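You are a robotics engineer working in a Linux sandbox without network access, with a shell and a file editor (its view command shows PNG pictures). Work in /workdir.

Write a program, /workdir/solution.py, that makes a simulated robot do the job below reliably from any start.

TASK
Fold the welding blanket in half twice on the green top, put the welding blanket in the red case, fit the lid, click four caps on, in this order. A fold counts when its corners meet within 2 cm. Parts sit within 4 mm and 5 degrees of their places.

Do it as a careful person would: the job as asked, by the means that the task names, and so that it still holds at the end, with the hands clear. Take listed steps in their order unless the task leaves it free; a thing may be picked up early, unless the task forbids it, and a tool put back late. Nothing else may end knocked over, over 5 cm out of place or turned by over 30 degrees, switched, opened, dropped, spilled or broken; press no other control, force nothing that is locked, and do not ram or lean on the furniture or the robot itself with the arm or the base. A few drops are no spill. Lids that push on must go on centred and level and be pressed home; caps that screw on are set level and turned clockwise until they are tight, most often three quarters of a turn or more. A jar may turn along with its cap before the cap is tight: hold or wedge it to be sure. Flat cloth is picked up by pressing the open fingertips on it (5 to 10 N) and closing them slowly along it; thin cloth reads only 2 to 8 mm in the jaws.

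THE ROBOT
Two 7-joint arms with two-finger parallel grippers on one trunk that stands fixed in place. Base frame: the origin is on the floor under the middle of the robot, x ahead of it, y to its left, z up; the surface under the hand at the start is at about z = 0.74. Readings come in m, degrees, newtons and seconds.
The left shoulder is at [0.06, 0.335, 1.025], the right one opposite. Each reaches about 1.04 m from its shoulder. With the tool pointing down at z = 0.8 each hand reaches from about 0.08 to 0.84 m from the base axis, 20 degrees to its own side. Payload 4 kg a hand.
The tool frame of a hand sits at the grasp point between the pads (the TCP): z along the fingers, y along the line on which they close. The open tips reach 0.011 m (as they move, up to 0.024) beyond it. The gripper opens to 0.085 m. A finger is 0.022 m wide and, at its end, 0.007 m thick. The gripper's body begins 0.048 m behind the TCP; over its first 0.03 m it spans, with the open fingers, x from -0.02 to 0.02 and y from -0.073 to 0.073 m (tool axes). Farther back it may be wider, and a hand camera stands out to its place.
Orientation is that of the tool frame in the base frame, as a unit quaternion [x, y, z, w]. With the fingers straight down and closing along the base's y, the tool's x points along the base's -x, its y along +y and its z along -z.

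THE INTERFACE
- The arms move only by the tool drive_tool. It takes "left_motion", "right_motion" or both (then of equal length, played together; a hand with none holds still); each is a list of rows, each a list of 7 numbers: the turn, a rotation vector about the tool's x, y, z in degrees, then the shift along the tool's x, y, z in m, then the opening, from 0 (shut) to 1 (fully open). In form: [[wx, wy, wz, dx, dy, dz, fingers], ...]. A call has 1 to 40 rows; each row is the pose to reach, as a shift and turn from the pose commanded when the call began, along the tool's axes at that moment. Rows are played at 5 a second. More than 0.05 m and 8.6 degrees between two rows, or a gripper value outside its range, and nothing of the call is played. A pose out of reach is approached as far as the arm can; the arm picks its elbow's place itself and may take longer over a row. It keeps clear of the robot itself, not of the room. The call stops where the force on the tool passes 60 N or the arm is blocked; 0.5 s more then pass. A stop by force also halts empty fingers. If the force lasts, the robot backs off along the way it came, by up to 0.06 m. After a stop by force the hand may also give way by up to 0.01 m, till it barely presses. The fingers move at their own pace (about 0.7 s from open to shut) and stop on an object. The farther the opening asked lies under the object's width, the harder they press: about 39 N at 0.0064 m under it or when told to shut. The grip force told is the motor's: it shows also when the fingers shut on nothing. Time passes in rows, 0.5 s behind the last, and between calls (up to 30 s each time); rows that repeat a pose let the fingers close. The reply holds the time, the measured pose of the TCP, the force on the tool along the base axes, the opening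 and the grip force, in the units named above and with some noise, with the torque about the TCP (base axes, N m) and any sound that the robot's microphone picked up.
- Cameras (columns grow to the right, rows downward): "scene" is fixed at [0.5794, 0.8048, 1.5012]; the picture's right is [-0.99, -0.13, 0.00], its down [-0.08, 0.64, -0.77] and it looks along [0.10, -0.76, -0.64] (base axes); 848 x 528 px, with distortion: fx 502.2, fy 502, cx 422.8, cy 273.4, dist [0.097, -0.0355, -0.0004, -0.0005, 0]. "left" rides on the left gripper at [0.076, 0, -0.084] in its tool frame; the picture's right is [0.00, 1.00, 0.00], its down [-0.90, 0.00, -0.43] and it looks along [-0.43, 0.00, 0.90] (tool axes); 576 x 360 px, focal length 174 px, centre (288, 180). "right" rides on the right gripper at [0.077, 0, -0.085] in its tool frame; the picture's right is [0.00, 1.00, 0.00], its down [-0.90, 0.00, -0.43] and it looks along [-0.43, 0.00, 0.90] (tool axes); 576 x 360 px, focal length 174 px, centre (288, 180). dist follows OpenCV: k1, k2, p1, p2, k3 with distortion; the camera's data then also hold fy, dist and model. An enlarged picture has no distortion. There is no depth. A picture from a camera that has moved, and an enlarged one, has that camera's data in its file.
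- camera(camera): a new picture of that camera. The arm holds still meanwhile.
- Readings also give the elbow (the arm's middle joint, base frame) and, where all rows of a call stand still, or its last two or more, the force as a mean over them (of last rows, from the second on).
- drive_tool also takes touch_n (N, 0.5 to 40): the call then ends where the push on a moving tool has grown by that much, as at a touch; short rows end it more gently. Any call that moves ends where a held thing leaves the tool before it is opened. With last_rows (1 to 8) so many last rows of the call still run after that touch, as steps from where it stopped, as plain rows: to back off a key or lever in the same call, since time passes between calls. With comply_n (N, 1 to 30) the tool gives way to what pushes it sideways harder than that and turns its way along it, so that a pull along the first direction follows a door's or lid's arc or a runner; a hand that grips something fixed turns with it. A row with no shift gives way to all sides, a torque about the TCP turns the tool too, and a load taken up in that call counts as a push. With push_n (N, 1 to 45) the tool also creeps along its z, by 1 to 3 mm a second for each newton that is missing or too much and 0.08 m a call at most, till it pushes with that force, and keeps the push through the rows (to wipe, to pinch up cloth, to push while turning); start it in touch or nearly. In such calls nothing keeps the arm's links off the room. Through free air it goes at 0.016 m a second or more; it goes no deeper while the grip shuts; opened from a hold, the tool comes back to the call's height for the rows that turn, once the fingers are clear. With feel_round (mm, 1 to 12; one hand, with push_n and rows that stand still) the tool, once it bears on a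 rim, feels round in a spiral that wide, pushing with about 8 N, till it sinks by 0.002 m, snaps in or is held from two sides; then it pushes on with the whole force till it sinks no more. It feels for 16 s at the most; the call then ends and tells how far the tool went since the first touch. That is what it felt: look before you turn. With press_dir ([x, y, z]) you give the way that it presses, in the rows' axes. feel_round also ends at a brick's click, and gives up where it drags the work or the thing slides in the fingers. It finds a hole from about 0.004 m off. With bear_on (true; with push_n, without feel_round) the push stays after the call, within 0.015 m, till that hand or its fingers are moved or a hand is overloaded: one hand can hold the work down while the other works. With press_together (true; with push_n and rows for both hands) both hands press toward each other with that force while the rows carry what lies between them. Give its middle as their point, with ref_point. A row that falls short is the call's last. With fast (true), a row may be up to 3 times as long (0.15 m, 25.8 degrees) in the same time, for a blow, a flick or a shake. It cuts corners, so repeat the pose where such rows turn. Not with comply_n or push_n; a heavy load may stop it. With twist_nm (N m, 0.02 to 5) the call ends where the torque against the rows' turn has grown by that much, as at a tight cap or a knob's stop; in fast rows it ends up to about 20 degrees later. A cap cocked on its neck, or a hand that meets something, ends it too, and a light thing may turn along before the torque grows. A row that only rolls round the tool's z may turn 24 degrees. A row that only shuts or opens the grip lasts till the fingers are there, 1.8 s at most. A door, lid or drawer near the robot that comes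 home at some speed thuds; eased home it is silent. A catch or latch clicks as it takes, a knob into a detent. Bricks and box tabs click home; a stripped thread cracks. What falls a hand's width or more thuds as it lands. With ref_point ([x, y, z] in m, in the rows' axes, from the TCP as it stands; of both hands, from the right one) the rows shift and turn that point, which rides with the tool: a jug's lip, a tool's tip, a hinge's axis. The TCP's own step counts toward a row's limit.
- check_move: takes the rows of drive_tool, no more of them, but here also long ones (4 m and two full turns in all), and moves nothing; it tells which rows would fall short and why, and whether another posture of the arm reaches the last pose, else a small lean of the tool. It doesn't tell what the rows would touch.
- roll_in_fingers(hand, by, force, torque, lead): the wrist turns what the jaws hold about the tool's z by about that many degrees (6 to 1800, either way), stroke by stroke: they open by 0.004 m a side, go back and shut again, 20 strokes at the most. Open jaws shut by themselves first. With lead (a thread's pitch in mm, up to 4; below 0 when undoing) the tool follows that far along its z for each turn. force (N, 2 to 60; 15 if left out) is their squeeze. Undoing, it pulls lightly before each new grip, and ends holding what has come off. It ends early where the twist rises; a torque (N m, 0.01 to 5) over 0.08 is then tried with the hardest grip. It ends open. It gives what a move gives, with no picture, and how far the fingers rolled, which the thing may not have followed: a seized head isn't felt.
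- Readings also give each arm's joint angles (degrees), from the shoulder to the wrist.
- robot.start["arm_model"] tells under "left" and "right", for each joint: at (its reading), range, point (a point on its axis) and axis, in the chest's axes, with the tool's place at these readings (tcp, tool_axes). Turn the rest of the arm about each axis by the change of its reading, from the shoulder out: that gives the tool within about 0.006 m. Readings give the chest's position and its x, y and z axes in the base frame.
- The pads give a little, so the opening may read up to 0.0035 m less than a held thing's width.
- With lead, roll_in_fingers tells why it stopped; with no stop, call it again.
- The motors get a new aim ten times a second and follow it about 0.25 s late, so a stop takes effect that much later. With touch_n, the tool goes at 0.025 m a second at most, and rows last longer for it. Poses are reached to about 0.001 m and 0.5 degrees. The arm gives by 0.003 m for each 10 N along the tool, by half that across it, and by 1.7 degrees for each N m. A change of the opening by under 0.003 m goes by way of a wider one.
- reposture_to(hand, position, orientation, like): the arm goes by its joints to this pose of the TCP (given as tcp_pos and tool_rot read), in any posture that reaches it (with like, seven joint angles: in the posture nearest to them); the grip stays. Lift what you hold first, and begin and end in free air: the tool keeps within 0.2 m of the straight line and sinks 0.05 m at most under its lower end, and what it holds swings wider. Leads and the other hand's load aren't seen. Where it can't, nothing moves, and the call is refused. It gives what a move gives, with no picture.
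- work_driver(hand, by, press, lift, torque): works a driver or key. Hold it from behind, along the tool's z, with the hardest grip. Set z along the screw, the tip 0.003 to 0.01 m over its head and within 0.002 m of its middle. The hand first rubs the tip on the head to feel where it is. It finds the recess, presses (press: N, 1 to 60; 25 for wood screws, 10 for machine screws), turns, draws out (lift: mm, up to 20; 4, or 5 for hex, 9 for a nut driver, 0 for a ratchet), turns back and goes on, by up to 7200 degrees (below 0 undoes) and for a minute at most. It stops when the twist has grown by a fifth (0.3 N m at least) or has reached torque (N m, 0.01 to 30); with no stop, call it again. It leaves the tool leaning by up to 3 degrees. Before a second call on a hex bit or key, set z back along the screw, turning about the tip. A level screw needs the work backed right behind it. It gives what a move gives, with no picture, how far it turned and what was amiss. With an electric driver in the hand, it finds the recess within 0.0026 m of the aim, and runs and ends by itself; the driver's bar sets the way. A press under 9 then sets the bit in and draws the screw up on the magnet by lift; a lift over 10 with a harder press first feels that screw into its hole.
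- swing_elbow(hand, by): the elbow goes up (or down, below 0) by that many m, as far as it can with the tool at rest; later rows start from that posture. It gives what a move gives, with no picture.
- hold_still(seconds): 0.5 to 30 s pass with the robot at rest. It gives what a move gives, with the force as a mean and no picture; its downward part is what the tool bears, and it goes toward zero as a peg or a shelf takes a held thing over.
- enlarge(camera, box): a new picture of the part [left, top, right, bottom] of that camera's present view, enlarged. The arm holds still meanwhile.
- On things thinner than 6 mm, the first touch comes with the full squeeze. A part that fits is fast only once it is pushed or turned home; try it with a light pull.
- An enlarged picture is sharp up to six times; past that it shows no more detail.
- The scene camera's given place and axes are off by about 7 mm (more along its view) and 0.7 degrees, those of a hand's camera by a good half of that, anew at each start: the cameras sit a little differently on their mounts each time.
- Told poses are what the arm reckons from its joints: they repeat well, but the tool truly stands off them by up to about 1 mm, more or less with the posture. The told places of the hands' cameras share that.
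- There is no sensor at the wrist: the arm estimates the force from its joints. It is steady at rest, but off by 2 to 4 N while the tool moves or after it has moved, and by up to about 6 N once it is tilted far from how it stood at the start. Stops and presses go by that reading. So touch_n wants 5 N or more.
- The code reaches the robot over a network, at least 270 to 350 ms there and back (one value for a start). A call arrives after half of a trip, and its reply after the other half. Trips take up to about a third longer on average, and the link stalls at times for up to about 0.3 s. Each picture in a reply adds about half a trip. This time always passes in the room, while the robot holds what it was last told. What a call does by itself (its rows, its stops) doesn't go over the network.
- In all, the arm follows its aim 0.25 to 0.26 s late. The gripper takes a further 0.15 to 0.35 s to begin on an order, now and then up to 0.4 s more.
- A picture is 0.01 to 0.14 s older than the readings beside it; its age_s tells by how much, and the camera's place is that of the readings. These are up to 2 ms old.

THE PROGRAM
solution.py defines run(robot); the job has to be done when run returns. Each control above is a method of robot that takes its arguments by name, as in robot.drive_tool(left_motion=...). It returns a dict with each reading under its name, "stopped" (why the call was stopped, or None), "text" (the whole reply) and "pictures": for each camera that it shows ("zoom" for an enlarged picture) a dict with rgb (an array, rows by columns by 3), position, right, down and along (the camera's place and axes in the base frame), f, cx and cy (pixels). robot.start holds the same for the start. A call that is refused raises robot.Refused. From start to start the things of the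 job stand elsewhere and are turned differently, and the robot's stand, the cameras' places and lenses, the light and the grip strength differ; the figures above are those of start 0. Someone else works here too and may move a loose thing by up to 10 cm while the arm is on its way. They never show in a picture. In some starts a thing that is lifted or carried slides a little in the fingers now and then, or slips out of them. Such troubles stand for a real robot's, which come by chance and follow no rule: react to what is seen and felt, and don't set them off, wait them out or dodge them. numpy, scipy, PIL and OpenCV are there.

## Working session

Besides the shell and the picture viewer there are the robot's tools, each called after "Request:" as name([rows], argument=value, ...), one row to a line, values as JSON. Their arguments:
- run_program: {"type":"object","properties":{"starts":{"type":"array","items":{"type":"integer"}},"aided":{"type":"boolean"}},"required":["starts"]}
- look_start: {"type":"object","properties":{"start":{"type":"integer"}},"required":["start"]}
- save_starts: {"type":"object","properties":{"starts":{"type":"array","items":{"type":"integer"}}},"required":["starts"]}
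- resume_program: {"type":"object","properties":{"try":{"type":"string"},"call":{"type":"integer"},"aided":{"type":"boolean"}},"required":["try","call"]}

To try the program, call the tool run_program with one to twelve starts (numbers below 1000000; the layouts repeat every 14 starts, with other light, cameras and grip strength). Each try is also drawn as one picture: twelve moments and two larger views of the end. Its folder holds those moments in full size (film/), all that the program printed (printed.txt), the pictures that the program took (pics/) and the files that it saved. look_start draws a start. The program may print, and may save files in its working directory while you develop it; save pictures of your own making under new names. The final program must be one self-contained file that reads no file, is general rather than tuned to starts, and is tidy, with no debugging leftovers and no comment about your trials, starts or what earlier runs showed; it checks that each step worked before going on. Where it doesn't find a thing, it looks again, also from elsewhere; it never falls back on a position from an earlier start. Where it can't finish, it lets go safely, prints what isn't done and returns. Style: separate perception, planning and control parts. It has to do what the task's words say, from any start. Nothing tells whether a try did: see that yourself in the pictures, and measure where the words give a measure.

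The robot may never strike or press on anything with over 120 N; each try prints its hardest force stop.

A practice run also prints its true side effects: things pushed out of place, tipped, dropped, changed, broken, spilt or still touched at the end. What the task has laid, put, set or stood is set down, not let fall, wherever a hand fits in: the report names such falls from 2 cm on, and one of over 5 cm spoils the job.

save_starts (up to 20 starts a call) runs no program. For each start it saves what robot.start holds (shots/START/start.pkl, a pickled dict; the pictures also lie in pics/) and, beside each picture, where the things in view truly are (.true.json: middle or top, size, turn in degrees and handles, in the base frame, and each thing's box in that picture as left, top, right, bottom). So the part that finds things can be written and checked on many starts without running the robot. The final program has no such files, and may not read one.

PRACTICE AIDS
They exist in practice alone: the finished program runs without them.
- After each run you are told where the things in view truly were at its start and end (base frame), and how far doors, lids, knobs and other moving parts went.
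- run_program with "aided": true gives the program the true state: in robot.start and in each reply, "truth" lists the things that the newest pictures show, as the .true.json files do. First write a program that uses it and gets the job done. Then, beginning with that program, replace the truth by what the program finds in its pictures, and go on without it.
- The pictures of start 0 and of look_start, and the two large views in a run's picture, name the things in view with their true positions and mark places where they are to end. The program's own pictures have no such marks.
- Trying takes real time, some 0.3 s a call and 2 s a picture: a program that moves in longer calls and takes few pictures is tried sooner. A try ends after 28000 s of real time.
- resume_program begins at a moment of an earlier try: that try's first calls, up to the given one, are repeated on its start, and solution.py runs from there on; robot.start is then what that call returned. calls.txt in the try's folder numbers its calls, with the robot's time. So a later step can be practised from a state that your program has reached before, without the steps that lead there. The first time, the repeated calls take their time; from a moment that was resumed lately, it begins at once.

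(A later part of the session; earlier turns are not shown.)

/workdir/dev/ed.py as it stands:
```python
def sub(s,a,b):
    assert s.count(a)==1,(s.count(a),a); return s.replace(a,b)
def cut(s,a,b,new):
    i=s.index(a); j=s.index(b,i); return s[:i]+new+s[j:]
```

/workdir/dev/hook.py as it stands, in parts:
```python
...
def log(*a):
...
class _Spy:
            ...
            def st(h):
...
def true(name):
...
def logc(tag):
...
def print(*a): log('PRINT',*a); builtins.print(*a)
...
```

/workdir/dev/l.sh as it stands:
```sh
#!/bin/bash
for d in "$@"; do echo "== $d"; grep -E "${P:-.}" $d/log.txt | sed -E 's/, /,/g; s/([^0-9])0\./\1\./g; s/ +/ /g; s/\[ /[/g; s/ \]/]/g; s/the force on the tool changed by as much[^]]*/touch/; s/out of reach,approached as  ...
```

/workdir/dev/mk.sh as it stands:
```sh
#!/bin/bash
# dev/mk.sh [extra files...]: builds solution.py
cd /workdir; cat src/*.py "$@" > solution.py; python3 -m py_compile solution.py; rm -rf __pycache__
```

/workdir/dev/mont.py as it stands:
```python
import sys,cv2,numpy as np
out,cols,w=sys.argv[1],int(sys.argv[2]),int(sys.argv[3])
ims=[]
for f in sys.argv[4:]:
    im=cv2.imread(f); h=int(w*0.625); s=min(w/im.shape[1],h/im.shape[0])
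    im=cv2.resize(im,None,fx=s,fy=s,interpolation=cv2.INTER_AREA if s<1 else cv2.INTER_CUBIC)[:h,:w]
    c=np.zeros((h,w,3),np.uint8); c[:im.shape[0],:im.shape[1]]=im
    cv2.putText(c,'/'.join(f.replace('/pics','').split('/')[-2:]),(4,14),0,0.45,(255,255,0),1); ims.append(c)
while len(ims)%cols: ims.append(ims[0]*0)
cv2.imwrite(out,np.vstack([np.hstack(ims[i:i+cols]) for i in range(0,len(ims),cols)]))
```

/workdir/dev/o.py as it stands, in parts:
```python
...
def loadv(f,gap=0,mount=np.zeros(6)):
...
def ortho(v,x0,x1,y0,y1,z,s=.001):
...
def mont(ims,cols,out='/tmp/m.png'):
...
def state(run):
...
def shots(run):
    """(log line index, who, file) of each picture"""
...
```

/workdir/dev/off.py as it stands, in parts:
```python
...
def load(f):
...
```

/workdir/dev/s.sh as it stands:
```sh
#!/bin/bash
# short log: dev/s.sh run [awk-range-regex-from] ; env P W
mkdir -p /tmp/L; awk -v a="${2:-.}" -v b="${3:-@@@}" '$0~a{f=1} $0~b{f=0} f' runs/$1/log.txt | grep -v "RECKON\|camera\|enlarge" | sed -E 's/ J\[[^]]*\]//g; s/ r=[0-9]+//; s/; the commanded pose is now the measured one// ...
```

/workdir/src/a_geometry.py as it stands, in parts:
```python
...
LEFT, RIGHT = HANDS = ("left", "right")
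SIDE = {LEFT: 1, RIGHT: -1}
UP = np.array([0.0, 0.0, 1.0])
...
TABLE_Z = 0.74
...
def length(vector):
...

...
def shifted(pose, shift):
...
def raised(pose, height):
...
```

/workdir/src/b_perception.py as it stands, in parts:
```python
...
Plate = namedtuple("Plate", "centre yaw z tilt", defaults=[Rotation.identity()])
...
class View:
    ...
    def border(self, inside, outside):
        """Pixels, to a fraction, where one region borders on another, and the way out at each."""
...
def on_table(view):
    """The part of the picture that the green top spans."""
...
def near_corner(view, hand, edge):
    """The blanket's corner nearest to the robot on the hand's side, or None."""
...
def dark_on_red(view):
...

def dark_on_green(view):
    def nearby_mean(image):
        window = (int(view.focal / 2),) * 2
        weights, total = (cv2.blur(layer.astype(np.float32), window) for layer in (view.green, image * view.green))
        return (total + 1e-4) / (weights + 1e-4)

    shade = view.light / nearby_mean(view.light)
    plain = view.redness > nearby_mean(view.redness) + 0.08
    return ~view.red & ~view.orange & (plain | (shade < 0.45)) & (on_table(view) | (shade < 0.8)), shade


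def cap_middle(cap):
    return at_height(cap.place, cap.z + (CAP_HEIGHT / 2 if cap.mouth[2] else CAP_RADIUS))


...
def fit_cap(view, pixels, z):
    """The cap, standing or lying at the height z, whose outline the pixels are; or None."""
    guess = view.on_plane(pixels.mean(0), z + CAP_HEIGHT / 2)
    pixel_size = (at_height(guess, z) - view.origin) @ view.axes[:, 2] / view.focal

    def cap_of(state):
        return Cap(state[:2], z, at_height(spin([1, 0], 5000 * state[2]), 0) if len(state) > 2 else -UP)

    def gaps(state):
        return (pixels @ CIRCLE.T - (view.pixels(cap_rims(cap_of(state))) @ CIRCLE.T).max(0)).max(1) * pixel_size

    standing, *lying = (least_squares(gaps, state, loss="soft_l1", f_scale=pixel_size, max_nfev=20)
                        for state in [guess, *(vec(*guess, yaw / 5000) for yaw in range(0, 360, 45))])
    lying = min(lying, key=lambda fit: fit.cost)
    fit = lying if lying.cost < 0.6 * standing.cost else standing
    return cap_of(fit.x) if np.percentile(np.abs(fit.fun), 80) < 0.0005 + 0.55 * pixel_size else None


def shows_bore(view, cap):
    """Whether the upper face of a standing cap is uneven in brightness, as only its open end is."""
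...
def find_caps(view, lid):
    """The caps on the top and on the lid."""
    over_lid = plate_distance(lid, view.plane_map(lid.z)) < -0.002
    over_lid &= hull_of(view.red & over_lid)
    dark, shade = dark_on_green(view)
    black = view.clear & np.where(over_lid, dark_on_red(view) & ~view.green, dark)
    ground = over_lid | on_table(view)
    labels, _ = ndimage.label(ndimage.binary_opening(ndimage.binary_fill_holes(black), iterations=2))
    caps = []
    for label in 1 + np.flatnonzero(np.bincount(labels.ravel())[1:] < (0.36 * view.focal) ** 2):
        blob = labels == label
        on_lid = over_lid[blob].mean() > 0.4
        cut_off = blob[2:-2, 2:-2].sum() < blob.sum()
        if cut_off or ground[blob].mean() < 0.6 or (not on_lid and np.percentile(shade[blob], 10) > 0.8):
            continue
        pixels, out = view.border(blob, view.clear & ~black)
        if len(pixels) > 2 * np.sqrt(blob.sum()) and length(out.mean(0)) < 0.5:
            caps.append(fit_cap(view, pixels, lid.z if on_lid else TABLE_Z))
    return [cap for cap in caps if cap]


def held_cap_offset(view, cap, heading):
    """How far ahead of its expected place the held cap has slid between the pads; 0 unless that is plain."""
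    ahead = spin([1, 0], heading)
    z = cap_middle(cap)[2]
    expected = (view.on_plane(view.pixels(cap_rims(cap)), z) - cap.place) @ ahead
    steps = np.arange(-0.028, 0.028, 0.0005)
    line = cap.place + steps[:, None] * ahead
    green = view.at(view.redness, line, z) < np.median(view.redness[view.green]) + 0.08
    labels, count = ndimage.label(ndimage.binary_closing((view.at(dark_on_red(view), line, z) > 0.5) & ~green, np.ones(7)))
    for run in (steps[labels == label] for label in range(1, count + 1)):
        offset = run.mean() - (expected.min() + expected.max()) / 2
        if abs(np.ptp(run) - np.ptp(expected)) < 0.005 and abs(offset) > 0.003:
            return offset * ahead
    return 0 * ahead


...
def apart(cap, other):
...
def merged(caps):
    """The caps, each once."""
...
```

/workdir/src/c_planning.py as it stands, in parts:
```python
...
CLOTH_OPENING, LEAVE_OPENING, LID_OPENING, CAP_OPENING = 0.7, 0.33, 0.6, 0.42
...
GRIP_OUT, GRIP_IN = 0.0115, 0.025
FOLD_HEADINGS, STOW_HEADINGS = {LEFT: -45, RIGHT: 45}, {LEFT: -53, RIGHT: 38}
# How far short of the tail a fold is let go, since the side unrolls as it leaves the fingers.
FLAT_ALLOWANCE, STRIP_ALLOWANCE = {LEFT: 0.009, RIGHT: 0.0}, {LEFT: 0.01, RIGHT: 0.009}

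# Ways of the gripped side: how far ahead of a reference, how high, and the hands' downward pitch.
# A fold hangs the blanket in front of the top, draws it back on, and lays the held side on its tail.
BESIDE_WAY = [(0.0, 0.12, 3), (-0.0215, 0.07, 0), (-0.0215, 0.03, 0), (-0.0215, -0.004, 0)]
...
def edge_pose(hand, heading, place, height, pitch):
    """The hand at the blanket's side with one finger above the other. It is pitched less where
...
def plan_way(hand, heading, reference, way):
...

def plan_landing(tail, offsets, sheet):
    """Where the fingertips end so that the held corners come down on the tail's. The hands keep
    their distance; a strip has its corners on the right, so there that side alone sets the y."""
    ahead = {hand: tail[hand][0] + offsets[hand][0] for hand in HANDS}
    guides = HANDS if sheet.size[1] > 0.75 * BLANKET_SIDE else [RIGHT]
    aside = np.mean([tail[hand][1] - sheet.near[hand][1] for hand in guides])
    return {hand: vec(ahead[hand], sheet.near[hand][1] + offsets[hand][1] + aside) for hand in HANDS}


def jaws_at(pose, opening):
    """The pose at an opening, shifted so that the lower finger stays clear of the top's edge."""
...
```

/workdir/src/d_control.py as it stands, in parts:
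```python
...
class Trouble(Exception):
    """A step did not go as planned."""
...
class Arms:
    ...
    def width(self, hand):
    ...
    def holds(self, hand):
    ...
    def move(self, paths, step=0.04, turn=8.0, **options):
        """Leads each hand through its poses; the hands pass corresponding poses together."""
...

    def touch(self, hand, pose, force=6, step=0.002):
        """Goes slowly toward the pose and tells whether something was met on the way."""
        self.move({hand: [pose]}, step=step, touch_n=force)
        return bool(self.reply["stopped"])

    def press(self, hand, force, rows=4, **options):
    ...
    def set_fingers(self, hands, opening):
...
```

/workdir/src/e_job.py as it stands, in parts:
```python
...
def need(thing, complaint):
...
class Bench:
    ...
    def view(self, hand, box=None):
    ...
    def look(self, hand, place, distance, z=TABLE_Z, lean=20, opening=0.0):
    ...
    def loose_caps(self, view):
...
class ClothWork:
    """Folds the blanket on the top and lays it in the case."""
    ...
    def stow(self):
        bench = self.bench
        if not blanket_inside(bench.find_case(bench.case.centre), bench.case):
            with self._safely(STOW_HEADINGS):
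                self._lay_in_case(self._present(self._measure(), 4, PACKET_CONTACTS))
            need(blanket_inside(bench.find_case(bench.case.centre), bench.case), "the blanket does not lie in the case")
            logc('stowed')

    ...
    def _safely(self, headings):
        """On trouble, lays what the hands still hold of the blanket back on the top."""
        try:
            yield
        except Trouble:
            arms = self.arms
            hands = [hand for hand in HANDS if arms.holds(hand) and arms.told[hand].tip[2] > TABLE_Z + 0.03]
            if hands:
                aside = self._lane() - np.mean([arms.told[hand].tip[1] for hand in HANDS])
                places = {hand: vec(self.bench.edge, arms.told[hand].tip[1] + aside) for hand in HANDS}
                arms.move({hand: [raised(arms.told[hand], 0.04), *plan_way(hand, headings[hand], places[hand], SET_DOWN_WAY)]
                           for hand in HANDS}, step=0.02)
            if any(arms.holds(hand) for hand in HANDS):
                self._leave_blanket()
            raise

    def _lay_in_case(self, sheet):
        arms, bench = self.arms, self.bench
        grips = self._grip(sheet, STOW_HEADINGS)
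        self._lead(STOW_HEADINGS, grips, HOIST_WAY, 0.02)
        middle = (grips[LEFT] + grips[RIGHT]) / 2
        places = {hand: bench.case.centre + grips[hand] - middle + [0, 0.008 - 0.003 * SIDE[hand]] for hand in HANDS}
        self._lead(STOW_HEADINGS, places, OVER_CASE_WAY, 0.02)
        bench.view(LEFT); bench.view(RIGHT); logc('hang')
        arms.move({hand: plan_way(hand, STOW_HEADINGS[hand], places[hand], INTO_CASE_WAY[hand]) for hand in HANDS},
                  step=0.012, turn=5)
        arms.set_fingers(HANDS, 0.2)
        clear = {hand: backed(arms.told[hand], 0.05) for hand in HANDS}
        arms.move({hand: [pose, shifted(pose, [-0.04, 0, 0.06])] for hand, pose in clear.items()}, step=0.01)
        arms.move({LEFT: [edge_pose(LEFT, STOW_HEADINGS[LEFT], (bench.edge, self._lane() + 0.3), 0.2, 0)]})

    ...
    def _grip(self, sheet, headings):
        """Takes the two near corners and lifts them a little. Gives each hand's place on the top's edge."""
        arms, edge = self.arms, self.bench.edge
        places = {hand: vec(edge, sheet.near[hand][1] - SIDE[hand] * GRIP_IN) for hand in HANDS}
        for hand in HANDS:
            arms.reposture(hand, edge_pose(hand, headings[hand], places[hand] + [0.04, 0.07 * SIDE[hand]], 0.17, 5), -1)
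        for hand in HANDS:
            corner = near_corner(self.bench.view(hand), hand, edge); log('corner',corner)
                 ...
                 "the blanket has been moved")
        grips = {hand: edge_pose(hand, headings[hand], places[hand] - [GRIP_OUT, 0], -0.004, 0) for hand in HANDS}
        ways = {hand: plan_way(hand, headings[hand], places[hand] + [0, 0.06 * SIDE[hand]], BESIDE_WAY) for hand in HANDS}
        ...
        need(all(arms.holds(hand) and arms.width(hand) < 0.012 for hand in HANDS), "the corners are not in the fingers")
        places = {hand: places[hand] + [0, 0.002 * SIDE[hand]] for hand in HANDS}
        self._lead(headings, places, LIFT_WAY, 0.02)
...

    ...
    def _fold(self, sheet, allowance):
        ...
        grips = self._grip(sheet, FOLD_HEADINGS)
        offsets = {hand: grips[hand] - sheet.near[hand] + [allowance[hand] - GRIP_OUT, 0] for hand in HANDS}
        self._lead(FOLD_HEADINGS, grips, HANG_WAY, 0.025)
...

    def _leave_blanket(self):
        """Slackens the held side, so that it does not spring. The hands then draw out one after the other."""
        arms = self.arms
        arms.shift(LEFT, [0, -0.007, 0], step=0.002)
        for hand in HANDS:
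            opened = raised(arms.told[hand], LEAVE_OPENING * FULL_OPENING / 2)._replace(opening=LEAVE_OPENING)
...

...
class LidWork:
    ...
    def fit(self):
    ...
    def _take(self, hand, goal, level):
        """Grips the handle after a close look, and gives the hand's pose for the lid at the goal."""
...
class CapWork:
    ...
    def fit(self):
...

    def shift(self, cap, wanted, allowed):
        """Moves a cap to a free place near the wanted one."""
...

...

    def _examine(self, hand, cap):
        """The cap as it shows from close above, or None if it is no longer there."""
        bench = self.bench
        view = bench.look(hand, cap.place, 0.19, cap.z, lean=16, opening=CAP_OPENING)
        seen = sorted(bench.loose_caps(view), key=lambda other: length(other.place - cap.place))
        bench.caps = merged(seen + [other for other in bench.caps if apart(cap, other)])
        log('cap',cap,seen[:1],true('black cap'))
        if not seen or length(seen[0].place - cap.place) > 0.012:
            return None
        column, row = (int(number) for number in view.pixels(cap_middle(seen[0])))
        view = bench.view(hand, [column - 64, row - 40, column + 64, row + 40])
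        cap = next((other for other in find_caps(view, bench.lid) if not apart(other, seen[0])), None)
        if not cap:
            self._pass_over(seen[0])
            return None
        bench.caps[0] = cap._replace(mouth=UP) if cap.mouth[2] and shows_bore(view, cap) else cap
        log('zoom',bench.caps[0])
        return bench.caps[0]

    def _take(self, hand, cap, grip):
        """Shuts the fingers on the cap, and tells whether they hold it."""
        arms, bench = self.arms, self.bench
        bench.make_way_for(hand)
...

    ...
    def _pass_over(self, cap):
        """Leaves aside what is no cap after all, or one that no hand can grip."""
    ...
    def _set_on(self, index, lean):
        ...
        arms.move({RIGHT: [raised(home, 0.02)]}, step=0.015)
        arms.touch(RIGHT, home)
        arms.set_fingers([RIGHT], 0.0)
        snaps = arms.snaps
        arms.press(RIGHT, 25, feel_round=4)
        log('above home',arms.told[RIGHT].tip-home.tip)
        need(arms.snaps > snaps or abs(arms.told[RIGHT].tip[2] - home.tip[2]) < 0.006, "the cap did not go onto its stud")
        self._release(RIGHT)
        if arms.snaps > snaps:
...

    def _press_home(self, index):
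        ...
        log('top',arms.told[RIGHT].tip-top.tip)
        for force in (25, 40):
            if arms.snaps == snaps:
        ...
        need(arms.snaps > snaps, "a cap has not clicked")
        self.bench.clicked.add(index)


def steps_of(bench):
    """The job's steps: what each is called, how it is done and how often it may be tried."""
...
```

View /tmp/m.png

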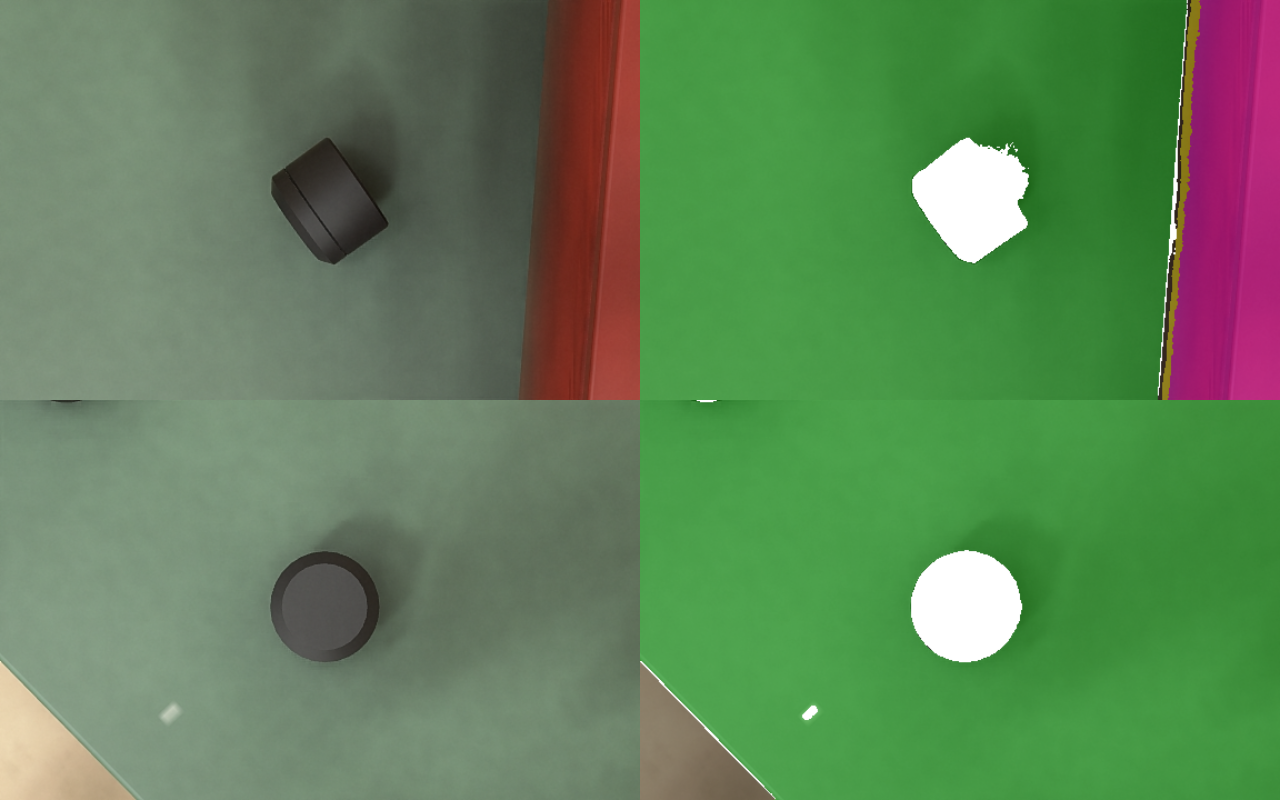

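```bash
cd /workdir && python3 - <<'E'
exec(open('/workdir/dev/o.py').read())
run='048_start26'; st=state(run)
v=loadv('/workdir/runs/048_start26/pics/253_zoom.png',.036,st['mounts'][RIGHT]); print(v.rgb.shape); k=v.rgb.shape[1]/640
d,sh=dark_on_green(v)
for n,(x,y) in dict(cap=(330,200),capdark=(320,160),shadow=(375,175),shadow2=(365,165),near=(420,230),green=(150,200)).items():
    s=np.s_[int(y*k)-3:int(y*k)+4,int(x*k)-3:int(x*k)+4]; print(n,v.rgb[s].mean((0,1)),v.redness[s].mean().round(3),v.yellowness[s].mean().round(3),sh[s].mean().round(2))
import itertools
for d in sorted(glob.glob('runs/04[38]_*')):
    run=d[5:]; st=state(run); L,S=shots(run); o=[]
    for s in [s for s in S if 'zoom' in s[2]][:3]:
        h=L[s[0]].split()[-1]; v=loadv(s[2],.036,st['mounts'][h]); H,W=v.light.shape
        c=np.s_[H//2-30:H//2+30,W//2-30:W//2+30]
        o.append('%s r%.2f y%.2f s%.2f sd%.3f'%(h[0],np.median(v.redness[c])-np.median(v.redness[v.green]),np.median(v.yellowness[c])-np.median(v.yellowness[v.green]),np.median(v.light[c])/np.median(v.light[v.green]),v.redness[c].std()))
    print(run,' | '.join(o))
E
```

```text
(360, 576, 3)
cap [71.8775 70.2449 68.1837] 0.022 0.028 0.65
capdark [44.2653 40.1633 34.2245] 0.089 0.145 0.42
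shadow [43.1837 43.8163 34.4286] -0.014 0.219 0.43
shadow2 [44.9796 45.8163 36.3878] -0.017 0.211 0.45
near [80.3673 90.9388 78.7143] -0.118 0.138 0.86
green [119.6735 140.898  117.6531] -0.158 0.175 1.05
043_start1 l r0.18 y-0.14 s0.67 sd0.008 | l r0.19 y-0.11 s0.54 sd0.025 | r r0.18 y-0.12 s0.57 sd0.027
043_start12 l r0.16 y-0.13 s0.66 sd0.024 | r r0.17 y-0.14 s0.71 sd0.013 | r r0.17 y-0.14 s0.71 sd0.013
043_start13 l r0.17 y-0.14 s0.62 sd0.013 | r r0.16 y-0.14 s0.67 sd0.015 | r r0.19 y-0.12 s0.56 sd0.048
043_start14 r r0.17 y-0.14 s0.69 sd0.009 | r r0.17 y-0.14 s0.69 sd0.012 | r r0.18 y-0.14 s0.69 sd0.009
043_start15 l r0.16 y-0.14 s0.77 sd0.009 | r r0.15 y-0.13 s0.72 sd0.014 | l r0.16 y-0.14 s0.75 sd0.014
043_start18 l r0.15 y-0.14 s0.68 sd0.010 | r r0.17 y-0.15 s0.70 sd0.013 | l r0.16 y-0.14 s0.66 sd0.013
043_start19 r r0.17 y-0.14 s0.72 sd0.007 | l r0.16 y-0.14 s0.68 sd0.007 | r r0.16 y-0.14 s0.69 sd0.011
043_start20 l r0.17 y-0.15 s0.62 sd0.011 | r r0.17 y-0.14 s0.67 sd0.012 | l r0.17 y-0.14 s0.65 sd0.015
043_start23 l r0.17 y-0.14 s0.76 sd0.025 | l r0.17 y-0.14 s0.72 sd0.014 | r r0.16 y-0.14 s0.73 sd0.016
043_start24 r r0.16 y-0.14 s0.74 sd0.016 | r r0.18 y-0.15 s0.74 sd0.012 | r r0.20 y-0.15 s0.74 sd0.012
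043_start25 l r0.16 y-0.14 s0.71 sd0.010 | r r0.16 y-0.14 s0.69 sd0.014 | r r0.16 y-0.14 s0.64 sd0.011
043_start8 
048_start1 l r0.18 y-0.14 s0.67 sd0.009 | r r0.16 y-0.14 s0.67 sd0.012 | l r0.17 y-0.14 s0.69 sd0.008
048_start15 l r0.16 y-0.14 s0.78 sd0.012 | r r0.17 y-0.14 s0.74 sd0.015 | l r0.16 y-0.14 s0.75 sd0.010
048_start16 
048_start17 r r0.18 y-0.15 s0.69 sd0.011 | r r0.18 y-0.15 s0.69 sd0.013 | l r0.18 y-0.14 s0.65 sd0.018
048_start20 l r0.17 y-0.15 s0.62 sd0.013 | r r0.17 y-0.15 s0.67 sd0.013 | l r0.16 y-0.14 s0.65 sd0.020
048_start21 r r0.16 y-0.14 s0.69 sd0.008 | r r0.18 y-0.14 s0.69 sd0.008 | l r0.17 y-0.14 s0.63 sd0.014
048_start22 r r0.16 y-0.13 s0.72 sd0.009 | r r0.16 y-0.14 s0.72 sd0.008 | r r0.15 y-0.13 s0.72 sd0.021
048_start26 l r0.19 y-0.14 s0.61 sd0.015 | r r0.18 y-0.16 s0.62 sd0.010 | r r0.17 y-0.11 s0.51 sd0.037
048_start27 l r0.17 y-0.13 s0.65 sd0.014 | r r0.16 y-0.14 s0.68 sd0.010 | r r0.17 y-0.14 s0.69 sd0.007
048_start8 r r0.17 y-0.14 s0.70 sd0.007 | r r0.18 y-0.15 s0.68 sd0.008 | r r0.18 y-0.15 s0.67 sd0.007
```

```bash
cd /workdir && nproc && cat > /tmp/ev.py <<'E'
exec(open('/workdir/dev/o.py').read())
import re,multiprocessing as mp
old=dark_on_green
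def new(view):
    def nearby_mean(image):
        window = (int(view.focal / 2),) * 2
        weights, total = (cv2.blur(layer.astype(np.float32), window) for layer in (view.green, image * view.green))
        return (total + 1e-4) / (weights + 1e-4)
    shade = view.light / nearby_mean(view.light)
    tint = view.redness - view.yellowness
    plain = tint > nearby_mean(tint) + 0.15
    return ~view.red & ~view.orange & (plain | (shade < 0.3)) & (on_table(view) | (shade < 0.8)), shade
def f(run):
    global dark_on_green
    st=state(run); L,S=shots(run); o=[]; n=[0,0]; dd=[]
    sts={int(g.split('state')[-1][:-4]):pickle.load(open(g,'rb')) for g in glob.glob(f'/workdir/runs/{run}/state*.pkl')}
    for i,who,fn in S:
        if not('look]' in who or '_examine' in who): continue
        k=int(L[i].split()[0]); s=sts[max([q for q in sts if q<k and q>0] or [min(q for q in sts if q>0)])]
        if s['_k'] in(4,5): continue
        lid=Plate(*s['lid'][1:]); h=L[i].split()[-1]
        gap=float(re.findall(r' w(\S+) g',[l for l in L[:i] if ' w0' in l or ' w-0' in l][-1])[-1])
        v=loadv(fn,gap,st['mounts'][h]); R=[]
        for j,dark_on_green in enumerate((old,new)):
            R.append([c for c in find_caps(v,lid) if c.z<.75]); n[j]+=len(R[-1])
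        for a,b,t in((R[0],R[1],'old'),(R[1],R[0],'NEW')):
            for c in a:
                m=[q for q in b if not apart(c,q)]
                if not m: o.append(f'{t}{os.path.basename(fn)[:5]}{c.place.round(2)}')
                elif t=='old':
                    dd.append(length(m[0].place-c.place))
                    if m[0].mouth@c.mouth<.9: o.append(f'MOUTH{os.path.basename(fn)[:5]}{c.place.round(2)}{c.mouth[2]:.0f}>{m[0].mouth[2]:.0f}')
    return f'{run} {n} {1000*max(dd):.1f} '+' '.join(o[:7])
with mp.Pool(4) as p:
    for r in p.imap(f,[d[5:] for d in sorted(glob.glob('runs/04[38]_*'))]): print(r)
E
OMP_NUM_THREADS=1 python3 /tmp/ev.py
```

```text
2
043_start1 [57, 51] 5.0 old033_l[ 0.62 -0.16] old226_r[0.58 0.56] MOUTH226_r[0.58 0.42]-1>0 MOUTH242_r[0.65 0.02]0>0 old243_z[0.65 0.02] NEW270_r[ 0.81 -0.16] MOUTH297_r[0.65 0.01]0>0
043_start12 [24, 23] 0.3 old038_z[0.72 0.17]
043_start13 [53, 49] 2.1 NEW035_l[0.53 0.44] MOUTH240_r[ 0.83 -0.1 ]0>0 old245_r[ 0.72 -0.36] old247_r[ 0.83 -0.36] old248_z[ 0.83 -0.1 ] old269_z[0.57 0.06] old308_r[0.57 0.19]
043_start14 [20, 21] 0.5 NEW212_r[0.55 0.2 ]
043_start15 [72, 68] 6.4 old239_r[ 0.69 -0.16] old368_r[ 0.71 -0.16] old370_r[ 0.71 -0.16] MOUTH464_r[0.58 0.56]-1>0 old481_r[ 0.65 -0.16]
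043_start18 [22, 22] 0.5 
043_start19 [29, 29] 0.3 
043_start20 [56, 52] 4.0 old240_z[0.56 0.42] old289_r[ 0.68 -0.27] old299_r[ 0.66 -0.27] MOUTH342_r[0.71 0.18]-1>0 old357_r[ 0.72 -0.27] MOUTH365_r[ 0.93 -0.07]0>0
043_start23 [48, 40] 2.2 MOUTH036_l[0.7  0.64]-1>0 old262_r[ 0.74 -0.21] old273_r[ 0.85 -0.29] old289_r[ 0.68 -0.22] old317_r[ 0.83 -0.22] old317_r[ 0.8  -0.22] old344_r[ 0.82 -0.18]
043_start24 [22, 22] 0.3 
043_start25 [29, 27] 0.5 old226_r[ 0.8  -0.26] old226_r[ 0.79 -0.27] old226_r[ 0.72 -0.26] NEW306_r[ 0.83 -0.23]
043_start8 [6, 6] 0.2 
048_start1 [36, 37] 0.7 old252_l[0.54 0.43] NEW295_r[ 0.83 -0.16] NEW306_r[ 0.67 -0.04] NEW308_r[ 0.67 -0.05] MOUTH310_r[ 0.67 -0.04]0>0 old323_z[0.65 0.12]
048_start15 [47, 41] 0.2 old266_r[ 0.71 -0.16] old266_r[ 0.66 -0.16] old284_r[ 0.72 -0.16] old284_r[ 0.69 -0.16] old345_r[ 0.68 -0.16] old345_r[ 0.65 -0.16]
048_start16 [11, 11] 0.8 
048_start17 [19, 20] 0.2 NEW220_z[0.55 0.28]
048_start20 [59, 55] 0.3 MOUTH252_r[0.6  0.31]0>0 old255_l[0.59 0.31] old258_z[0.58 0.37] old321_z[0.56 0.42] old387_r[ 0.66 -0.27]
048_start21 [28, 23] 10.0 MOUTH268_r[ 0.82 -0.26]0>-1 old268_r[ 0.76 -0.26] old268_r[ 0.72 -0.27] old268_r[ 0.71 -0.27] old297_r[ 0.69 -0.27]
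048_start22 [55, 54] 2.4 MOUTH258_r[0.64 0.14]0>0 MOUTH313_r[0.61 0.08]0>0 old353_r[0.68 0.02]
048_start26 [86, 89] 6.0 old243_r[ 0.72 -0.31] MOUTH250_r[ 0.72 -0.31]0>0 NEW253_z[ 0.72 -0.31] old271_r[0.57 0.28] MOUTH317_r[ 0.72 -0.31]0>-1 MOUTH319_r[ 0.72 -0.32]0>0 MOUTH321_r[ 0.72 -0.31]0>0
048_start27 [24, 23] 0.6 old226_r[ 0.86 -0.44]
048_start8 [38, 34] 1.2 MOUTH301_r[ 0.7  -0.16]0>0 old310_r[ 0.79 -0.37] old310_r[ 0.74 -0.37] old310_r[ 0.66 -0.37] old427_r[ 0.86 -0.44]
```

```bash
cd /workdir && grep -H "^top\|press<_press_home" runs/04[0-3]_*/log.txt | sed -E 's/ J\[[^]]*\]//; s/ +/ /g' | cut -c1-190; grep -h "above home" runs/04[38]_*/log.txt | sed 's/above home//; s/[][]//g' | awk '{printf "%.1f ",$3*1000}'
```

```text
runs/043_start12/log.txt:top [-0.0003 0.0003 0.0021]
runs/043_start12/log.txt:261 [press<_press_home<fit] t=623.6 r=833 r [ 0.8657 -0.4279 0.8159] F[-9.0, 2.5, 25.3] w0.0 g15 !! ['heard: snap']
runs/043_start12/log.txt:top [0.0001 0.0002 0.0007]
runs/043_start24/log.txt:top [ 0.0004 -0.0003 0.0029]
runs/043_start24/log.txt:255 [press<_press_home<fit] t=612.5 r=785 r [ 0.5872 -0.4282 0.8139] F[-5.0, -0.8, 25.7] w0.0 g15 !! ['heard: snap']
runs/043_start24/log.txt:top [ 0.0012 -0.0003 0.0014]
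0.5 0.6 0.5 2.2 -2.4 -1.8 -2.1 0.2 1.0 0.2 0.5 0.2 0.0 1.8 -0.8 -0.6 -0.2 -1.3 -1.0 0.7 -0.7 0.5 -0.4 0.7 0.0 -0.4 0.7 1.0 0.5 0.1 0.3 1.4 0.8 -1.2 -1.3 -0.7 -1.7 -1.8 -1.6 -2.0 -2.0 0.7 -0.1 0.1 0.2 -1.8 -1.2 -1.4 -1.5 0.1 -0.8 -1.6 -0.9 -0.1 -1.6 1.0 -0.6 -1.1 -1.2 -0.9 1.3 -1.2 -1.1 -0.7 0.0 -1.7 -0.8 -1.7 -0.1 -0.4 0.2 -1.5 -1.1 0.9 1.2 -0.3 
```

```bash
cd /workdir && cat > dev/lc.py <<'E'
# left corner of the packet after fold 2, ortho at 0.4 mm/px, 10 mm ticks
import sys
exec(open('/workdir/dev/o.py').read())
ims=[]
for d in sys.argv[1:]:
    run=d[5:]; st=state(run); L,S=shots(run); k=next((i for i,l in enumerate(L) if l.startswith('STEP 4')),None)
    if not k: continue
    s=[s for s in S if '_measure' in s[1] and s[0]<k][-2]
    v=loadv(s[2],0,st['mounts'][LEFT]); c=near_corner(v,LEFT,st['edge'])
    im=ortho(v,c[0]-.02,c[0]+.06,c[1]-.06,c[1]+.02,.747,.0004)[:200,:200]
    g=im[...,2].astype(np.float32); im=((g-cv2.GaussianBlur(g,(0,0),25))*3+140).clip(0,255).astype(np.uint8)
    for t in range(0,200,25): im[t,:6]=255; im[:6,t]=255
    cv2.putText(im,run.replace('start',''),(60,20),0,.5,255,1); ims.append(im)
mont(ims,6)
E
python3 dev/lc.py runs/043_* runs/048_*
```

```text
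(no output)
```

View /tmp/m.png

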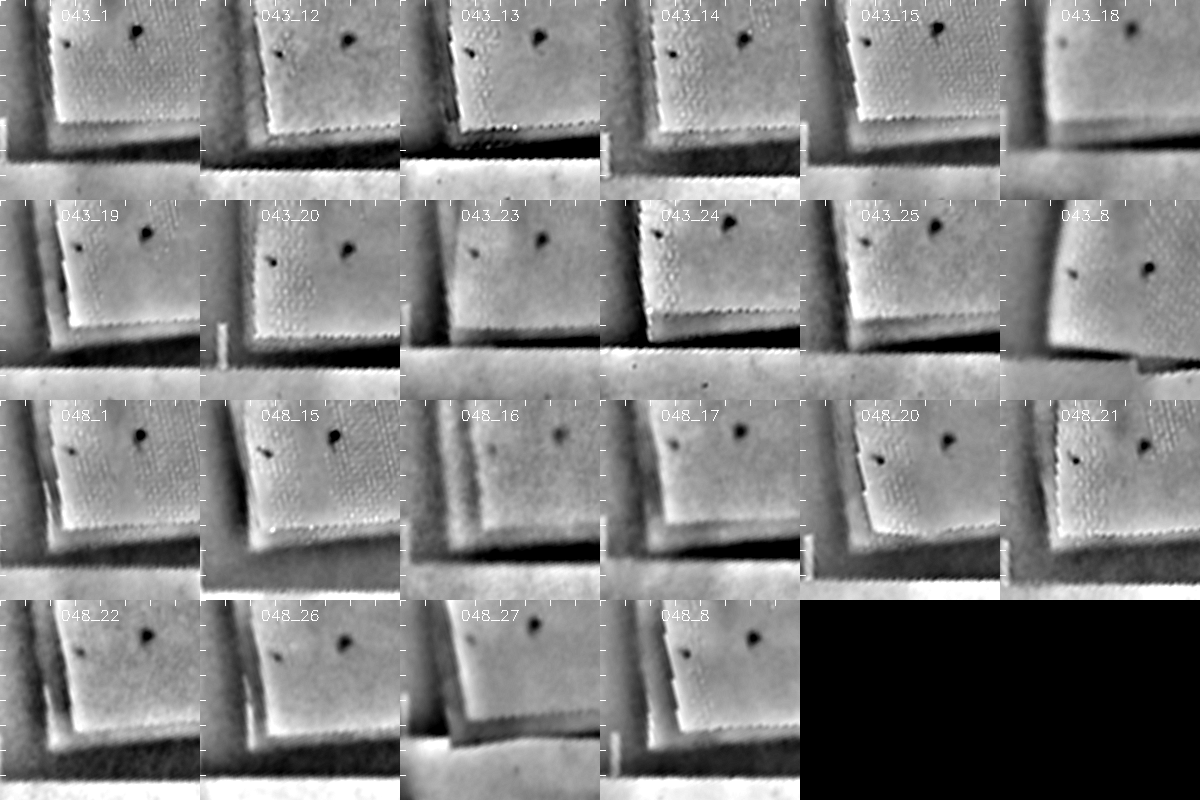

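```bash
cd /workdir && python3 - <<'E'
import sys; sys.path.insert(0,'dev')
from ed import *
p='src/c_planning.py'; s=open(p).read()
s=cut(s,"# How far short of the tail","\n# Ways of the gripped",'''# How far beyond and beside the tail a fold is let go, since the side unrolls as it leaves the fingers.
FLAT_ALLOWANCE = {LEFT: (0.01, 0.0), RIGHT: (-0.002, 0.0)}
STRIP_ALLOWANCE = {LEFT: (0.003, 0.004), RIGHT: (0.007, 0.004)}
''')
open(p,'w').write(s)
p='src/e_job.py'; s=open(p).read()
s=sub(s,"+ [allowance[hand] - GRIP_OUT, 0] for hand in HANDS}","+ allowance[hand] - [GRIP_OUT, 0] for hand in HANDS}")
s=sub(s,"        arms.shift(LEFT, [0, -0.007, 0], step=0.002)\n","        arms.move({hand: [shifted(arms.told[hand], [0, -0.0045 * SIDE[hand], 0])] for hand in HANDS}, step=0.002)\n")
s=cut(s,"            hands = [hand for hand in HANDS if arms.holds(hand) and","                aside =","            if any(arms.holds(hand) for hand in HANDS):\n")
s=sub(s,"""            if any(arms.holds(hand) for hand in HANDS):
                self._leave_blanket()
""","                self._leave_blanket()\n")
s=cut(s,"        grips = {hand: edge_pose(hand, headings[hand], places[hand] - [GRIP_OUT","        places = {hand: places[hand] + [0, 0.002",'''        ways = {hand: plan_edge_approach(hand, headings[hand], places[hand]) for hand in HANDS}
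        arms.move({hand: [jaws_at(pose, CLOTH_OPENING) for pose in way[:-1]] for hand, way in ways.items()})
        arms.move({hand: [jaws_at(way[-1], CLOTH_OPENING)] for hand, way in ways.items()}, step=0.015)
        arms.move({hand: [jaws_at(way[-1], opening) for opening in (0.45, 0.3, 0.15, 0, 0, 0)] for hand, way in ways.items()})
        for hand in HANDS:
            if arms.width(hand) > 0.008:
                arms.move({hand: [shifted(arms.told[hand], [-0.003, 0, 0.003])] * 4})
        if not all(arms.holds(hand) and arms.width(hand) < 0.018 for hand in HANDS):
            arms.move({hand: [jaws_at(pose, CLOTH_OPENING) for pose in way[-1:] * 4 + way[::-1]]
                       for hand, way in ways.items()}, step=0.015)
            raise Trouble("the corners are not in the fingers")
''')
s=sub(s,'''        arms.touch(RIGHT, home)
        arms.set_fingers([RIGHT], 0.0)
        snaps = arms.snaps
        arms.press(RIGHT, 25, feel_round=4)
''','''        snaps = arms.snaps
        arms.touch(RIGHT, home)
        arms.set_fingers([RIGHT], 0.0)
        arms.press(RIGHT, 25, feel_round=4)
''')
s=cut(s,"        for force in (25, 40):","        self.bench.clicked.add(index)\n\n\ndef steps",'''        for force in (25, 35):
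            if arms.snaps == snaps:
                arms.press(RIGHT, force, rows=8)
                log('top',arms.told[RIGHT].tip-top.tip)
        proud = arms.told[RIGHT].tip[2] - top.tip[2]
        arms.move({RIGHT: [raised(top, 0.03)]}, step=0.01)
        need(arms.snaps > snaps or proud < 0.002, "a cap has not clicked")
''')
s=cut(s,"    def _examine","    def _take(self, hand, cap",'''    def _examine(self, hand, cap):
        """The cap as it shows from close above, or None if it is no longer there."""
        bench = self.bench
        for lean in (16, 30):
            view = bench.look(hand, cap.place, 0.19, cap.z, lean, CAP_OPENING)
            seen = sorted(bench.loose_caps(view), key=lambda other: length(other.place - cap.place))
            bench.caps = merged(seen + [other for other in bench.caps if apart(cap, other)])
            log('cap',cap,seen[:1],true('black cap'))
            if seen and length(seen[0].place - cap.place) < 0.012:
                cap = seen[0]
            column, row = (int(number) for number in view.pixels(cap_middle(cap)))
            view = bench.view(hand, [column - 64, row - 40, column + 64, row + 40])
            close = next((other for other in find_caps(view, bench.lid) if not apart(other, cap)), None)
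            if close:
                bench.caps = merged([close._replace(mouth=UP) if close.mouth[2] and shows_bore(view, close) else close,
                                     *bench.caps])
                log('zoom',bench.caps[0])
                return bench.caps[0]
        self._pass_over(cap)
        return None

''')
s=sub(s,"        bench.view(LEFT); bench.view(RIGHT); logc('hang')\n","")
open(p,'w').write(s)
p='src/c_planning.py'; s=open(p).read()
s=sub(s,"def plan_landing",'''def plan_edge_approach(hand, heading, place):
    """Down in front of the top's edge beside the blanket, then along the edge onto its corner."""
    beside = plan_way(hand, heading, place + [0, 0.06 * SIDE[hand]], BESIDE_WAY)
    return [*beside, edge_pose(hand, heading, place - [GRIP_OUT, 0], -0.004, 0)]


def plan_landing''')
open(p,'w').write(s)
p='src/d_control.py'; s=open(p).read()
s=cut(s,"    def shift(self","    def touch","")
open(p,'w').write(s)
p='src/b_perception.py'; s=open(p).read()
s=cut(s,"def dark_on_green","def cap_middle",'''def dark_on_green(view):
    """What is dark and not green, marked generously and so that shadows are left out; and how dark it is."""
    def nearby_mean(image):
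        window = (int(view.focal / 2),) * 2
        weights, total = (cv2.blur(layer.astype(np.float32), window) for layer in (view.green, image * view.green))
        return (total + 1e-4) / (weights + 1e-4)

    shade, tint = view.light / nearby_mean(view.light), view.redness - view.yellowness
    generous = (view.redness > nearby_mean(view.redness) + 0.08) | (shade < 0.45)
    strict = (tint > nearby_mean(tint) + 0.15) | (shade < 0.3)
    return [mask & ~view.red & ~view.orange & (on_table(view) | (shade < 0.8)) for mask in (generous, strict)], shade


''')
s=sub(s,'''    """The cap, standing or lying at the height z, whose outline the pixels are; or None."""''','''    """The cap, standing or lying at the height z, whose outline is most like the pixels; and its
    misfit, which is under 1 for a true cap."""''')
s=sub(s,"    return cap_of(fit.x) if np.percentile(np.abs(fit.fun), 80) < 0.0005 + 0.55 * pixel_size else None","    return cap_of(fit.x), np.percentile(np.abs(fit.fun), 80) / (0.0005 + 0.55 * pixel_size)")
s=cut(s,"    dark, shade = dark_on_green(view)","def held_cap_offset",'''    ground = over_lid | on_table(view)
    masks, shade = dark_on_green(view)
    fits = []
    for dark in masks:
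        black = view.clear & np.where(over_lid, dark_on_red(view) & ~view.green, dark)
        labels, _ = ndimage.label(ndimage.binary_opening(ndimage.binary_fill_holes(black), iterations=2))
        for label in 1 + np.flatnonzero(np.bincount(labels.ravel())[1:] < (0.36 * view.focal) ** 2):
            blob = labels == label
            on_lid = over_lid[blob].mean() > 0.4
            cut_off = blob[2:-2, 2:-2].sum() < blob.sum()
            if cut_off or ground[blob].mean() < 0.6 or (not on_lid and np.percentile(shade[blob], 10) > 0.8):
                continue
            pixels, out = view.border(blob, view.clear & ~black)
            if len(pixels) > 2 * np.sqrt(blob.sum()) and length(out.mean(0)) < 0.5:
                fits.append(fit_cap(view, pixels, lid.z if on_lid else TABLE_Z))
    return merged(cap for cap, misfit in sorted(fits, key=lambda fit: fit[1]) if misfit < 1)


''')
open(p,'w').write(s)
E
grep -n "arms.shift" src/*.py
cat > /tmp/x1.py <<'E'
_steps2=steps_of
def steps_of(bench):
    _steps2(bench)
    arms=bench.arms; cloth=ClothWork(bench,None)
    arms.wrist_bend=dict.fromkeys(HANDS,-1)
    for h in HANDS: arms.told[h]=arms.told[h]._replace(opening=0.0)
    def snap(tag): bench.view(LEFT); bench.view(RIGHT); logc(tag)
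    def work():
        snap('a')
        arms.move({LEFT: [shifted(arms.told[LEFT], [-0.003, 0, 0.003])] * 4})
        snap('b')
        arms.move({h: [shifted(arms.told[h], [0, 0, 0.03])] for h in HANDS},step=.01)
        snap('c')
        bench.rest=lambda *a:0
    return [('x',work,1)]
E
(echo "STATE='$(base64 -w0 runs/048_start16/state111.pkl)'") > /tmp/st.py; dev/mk.sh dev/hook.py /tmp/st.py /tmp/x1.py
```

```text
(no output)
```

Request:
resume_program(try="048_start16", call=131, aided=true)

```text
start 16: the program ran to its end; ended at 323 s after 8 calls; force stops 0; side effects: weld blanket is still touched; picture: runs/049_start16/film.png
truly, at the start (base frame, m): welding blanket middle [0.723, -0.067, 0.741], its own corners [[0.513, 0.132, 0.741], [0.529, -0.269, 0.741], [0.926, -0.259, 0.741], [0.91, 0.141, 0.741]], 100% lying open; green top top [0.87, -0.05, 0.74], turned -90.0 degrees; blanket case top [0.715, -0.435, 0.744], turned -90.0 degrees; case lid middle [0.76, 0.354, 0.758], turned -6.0 degrees; black cap middle [0.563, 0.335, 0.748], turned 173.0 degrees; black cap middle [0.553, 0.262, 0.748], turned 1.0 degrees; black cap middle [0.534, 0.177, 0.748], turned -104.0 degrees; black cap middle [0.559, 0.464, 0.748], turned -56.0 degrees; red case middle [0.715, -0.435, 0.773], turned -90.0 degrees
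truly, at the end (base frame, m): welding blanket middle [0.572, -0.076, 0.752], its own corners [[0.487, -0.173, 0.778], [0.486, -0.153, 0.771], [0.486, -0.162, 0.774], [0.483, -0.168, 0.777]], 25% lying open; green top top [0.87, -0.05, 0.74], turned -90.0 degrees; blanket case top [0.715, -0.435, 0.744], turned -90.0 degrees; case lid middle [0.76, 0.354, 0.758], turned -6.0 degrees; black cap middle [0.563, 0.335, 0.748], turned 173.0 degrees; black cap middle [0.553, 0.262, 0.748], turned 1.0 degrees; black cap middle [0.534, 0.177, 0.748], turned -104.0 degrees; black cap middle [0.559, 0.464, 0.748], turned -56.0 degrees; red case middle [0.715, -0.435, 0.773], turned -90.0 degrees
The job is done.
```

```bash
cd /workdir && r=$(ls runs | tail -1); dev/s.sh $r; python3 dev/mont.py /tmp/m.png 2 600 $(ls runs/$r/pics/*.png | tail -6)
```

```text
CLOTH a [[.49,-.173,.754],[.489,-.153,.747],[.488,-.162,.75],[.486,-.168,.754]] top .777 open .26 [6,9,21,7,11,16]
3 [] t=319.2 l [.4977 .0024 .7427] F[-2.8,-5.8,1.5] w.0115 g32
CLOTH b [[.49,-.173,.754],[.489,-.153,.747],[.488,-.162,.75],[.486,-.168,.754]] top .777 open .26 [6,9,21,7,11,16]
6 [] t=321.8 l [.4965 .0024 .7704] F[-3.4,-6.7,-.3] w.004 g33 | r [.5003 -.1461 .7671] F[.7,.7,-.2] w.004 g33
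CLOTH c [[.487,-.173,.778],[.486,-.153,.771],[.486,-.162,.774],[.483,-.168,.777]] top .779 open .25 [6,9,21,7,11,16]
PRINT The job is done.
```

View /tmp/m.png

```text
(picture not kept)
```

```bash
cd /workdir && python3 - <<'E'
import sys; sys.path.insert(0,'dev')
from ed import *
p='src/e_job.py'; s=open(p).read()
s=sub(s,'''        for hand in HANDS:
            if arms.width(hand) > 0.008:
                arms.move({hand: [shifted(arms.told[hand], [-0.003, 0, 0.003])] * 4})
''','')
s=sub(s,"arms.width(hand) < 0.018 for","arms.width(hand) < 0.02 for")
open(p,'w').write(s)
E
dev/mk.sh dev/hook.py
```

```text
(no output)
```

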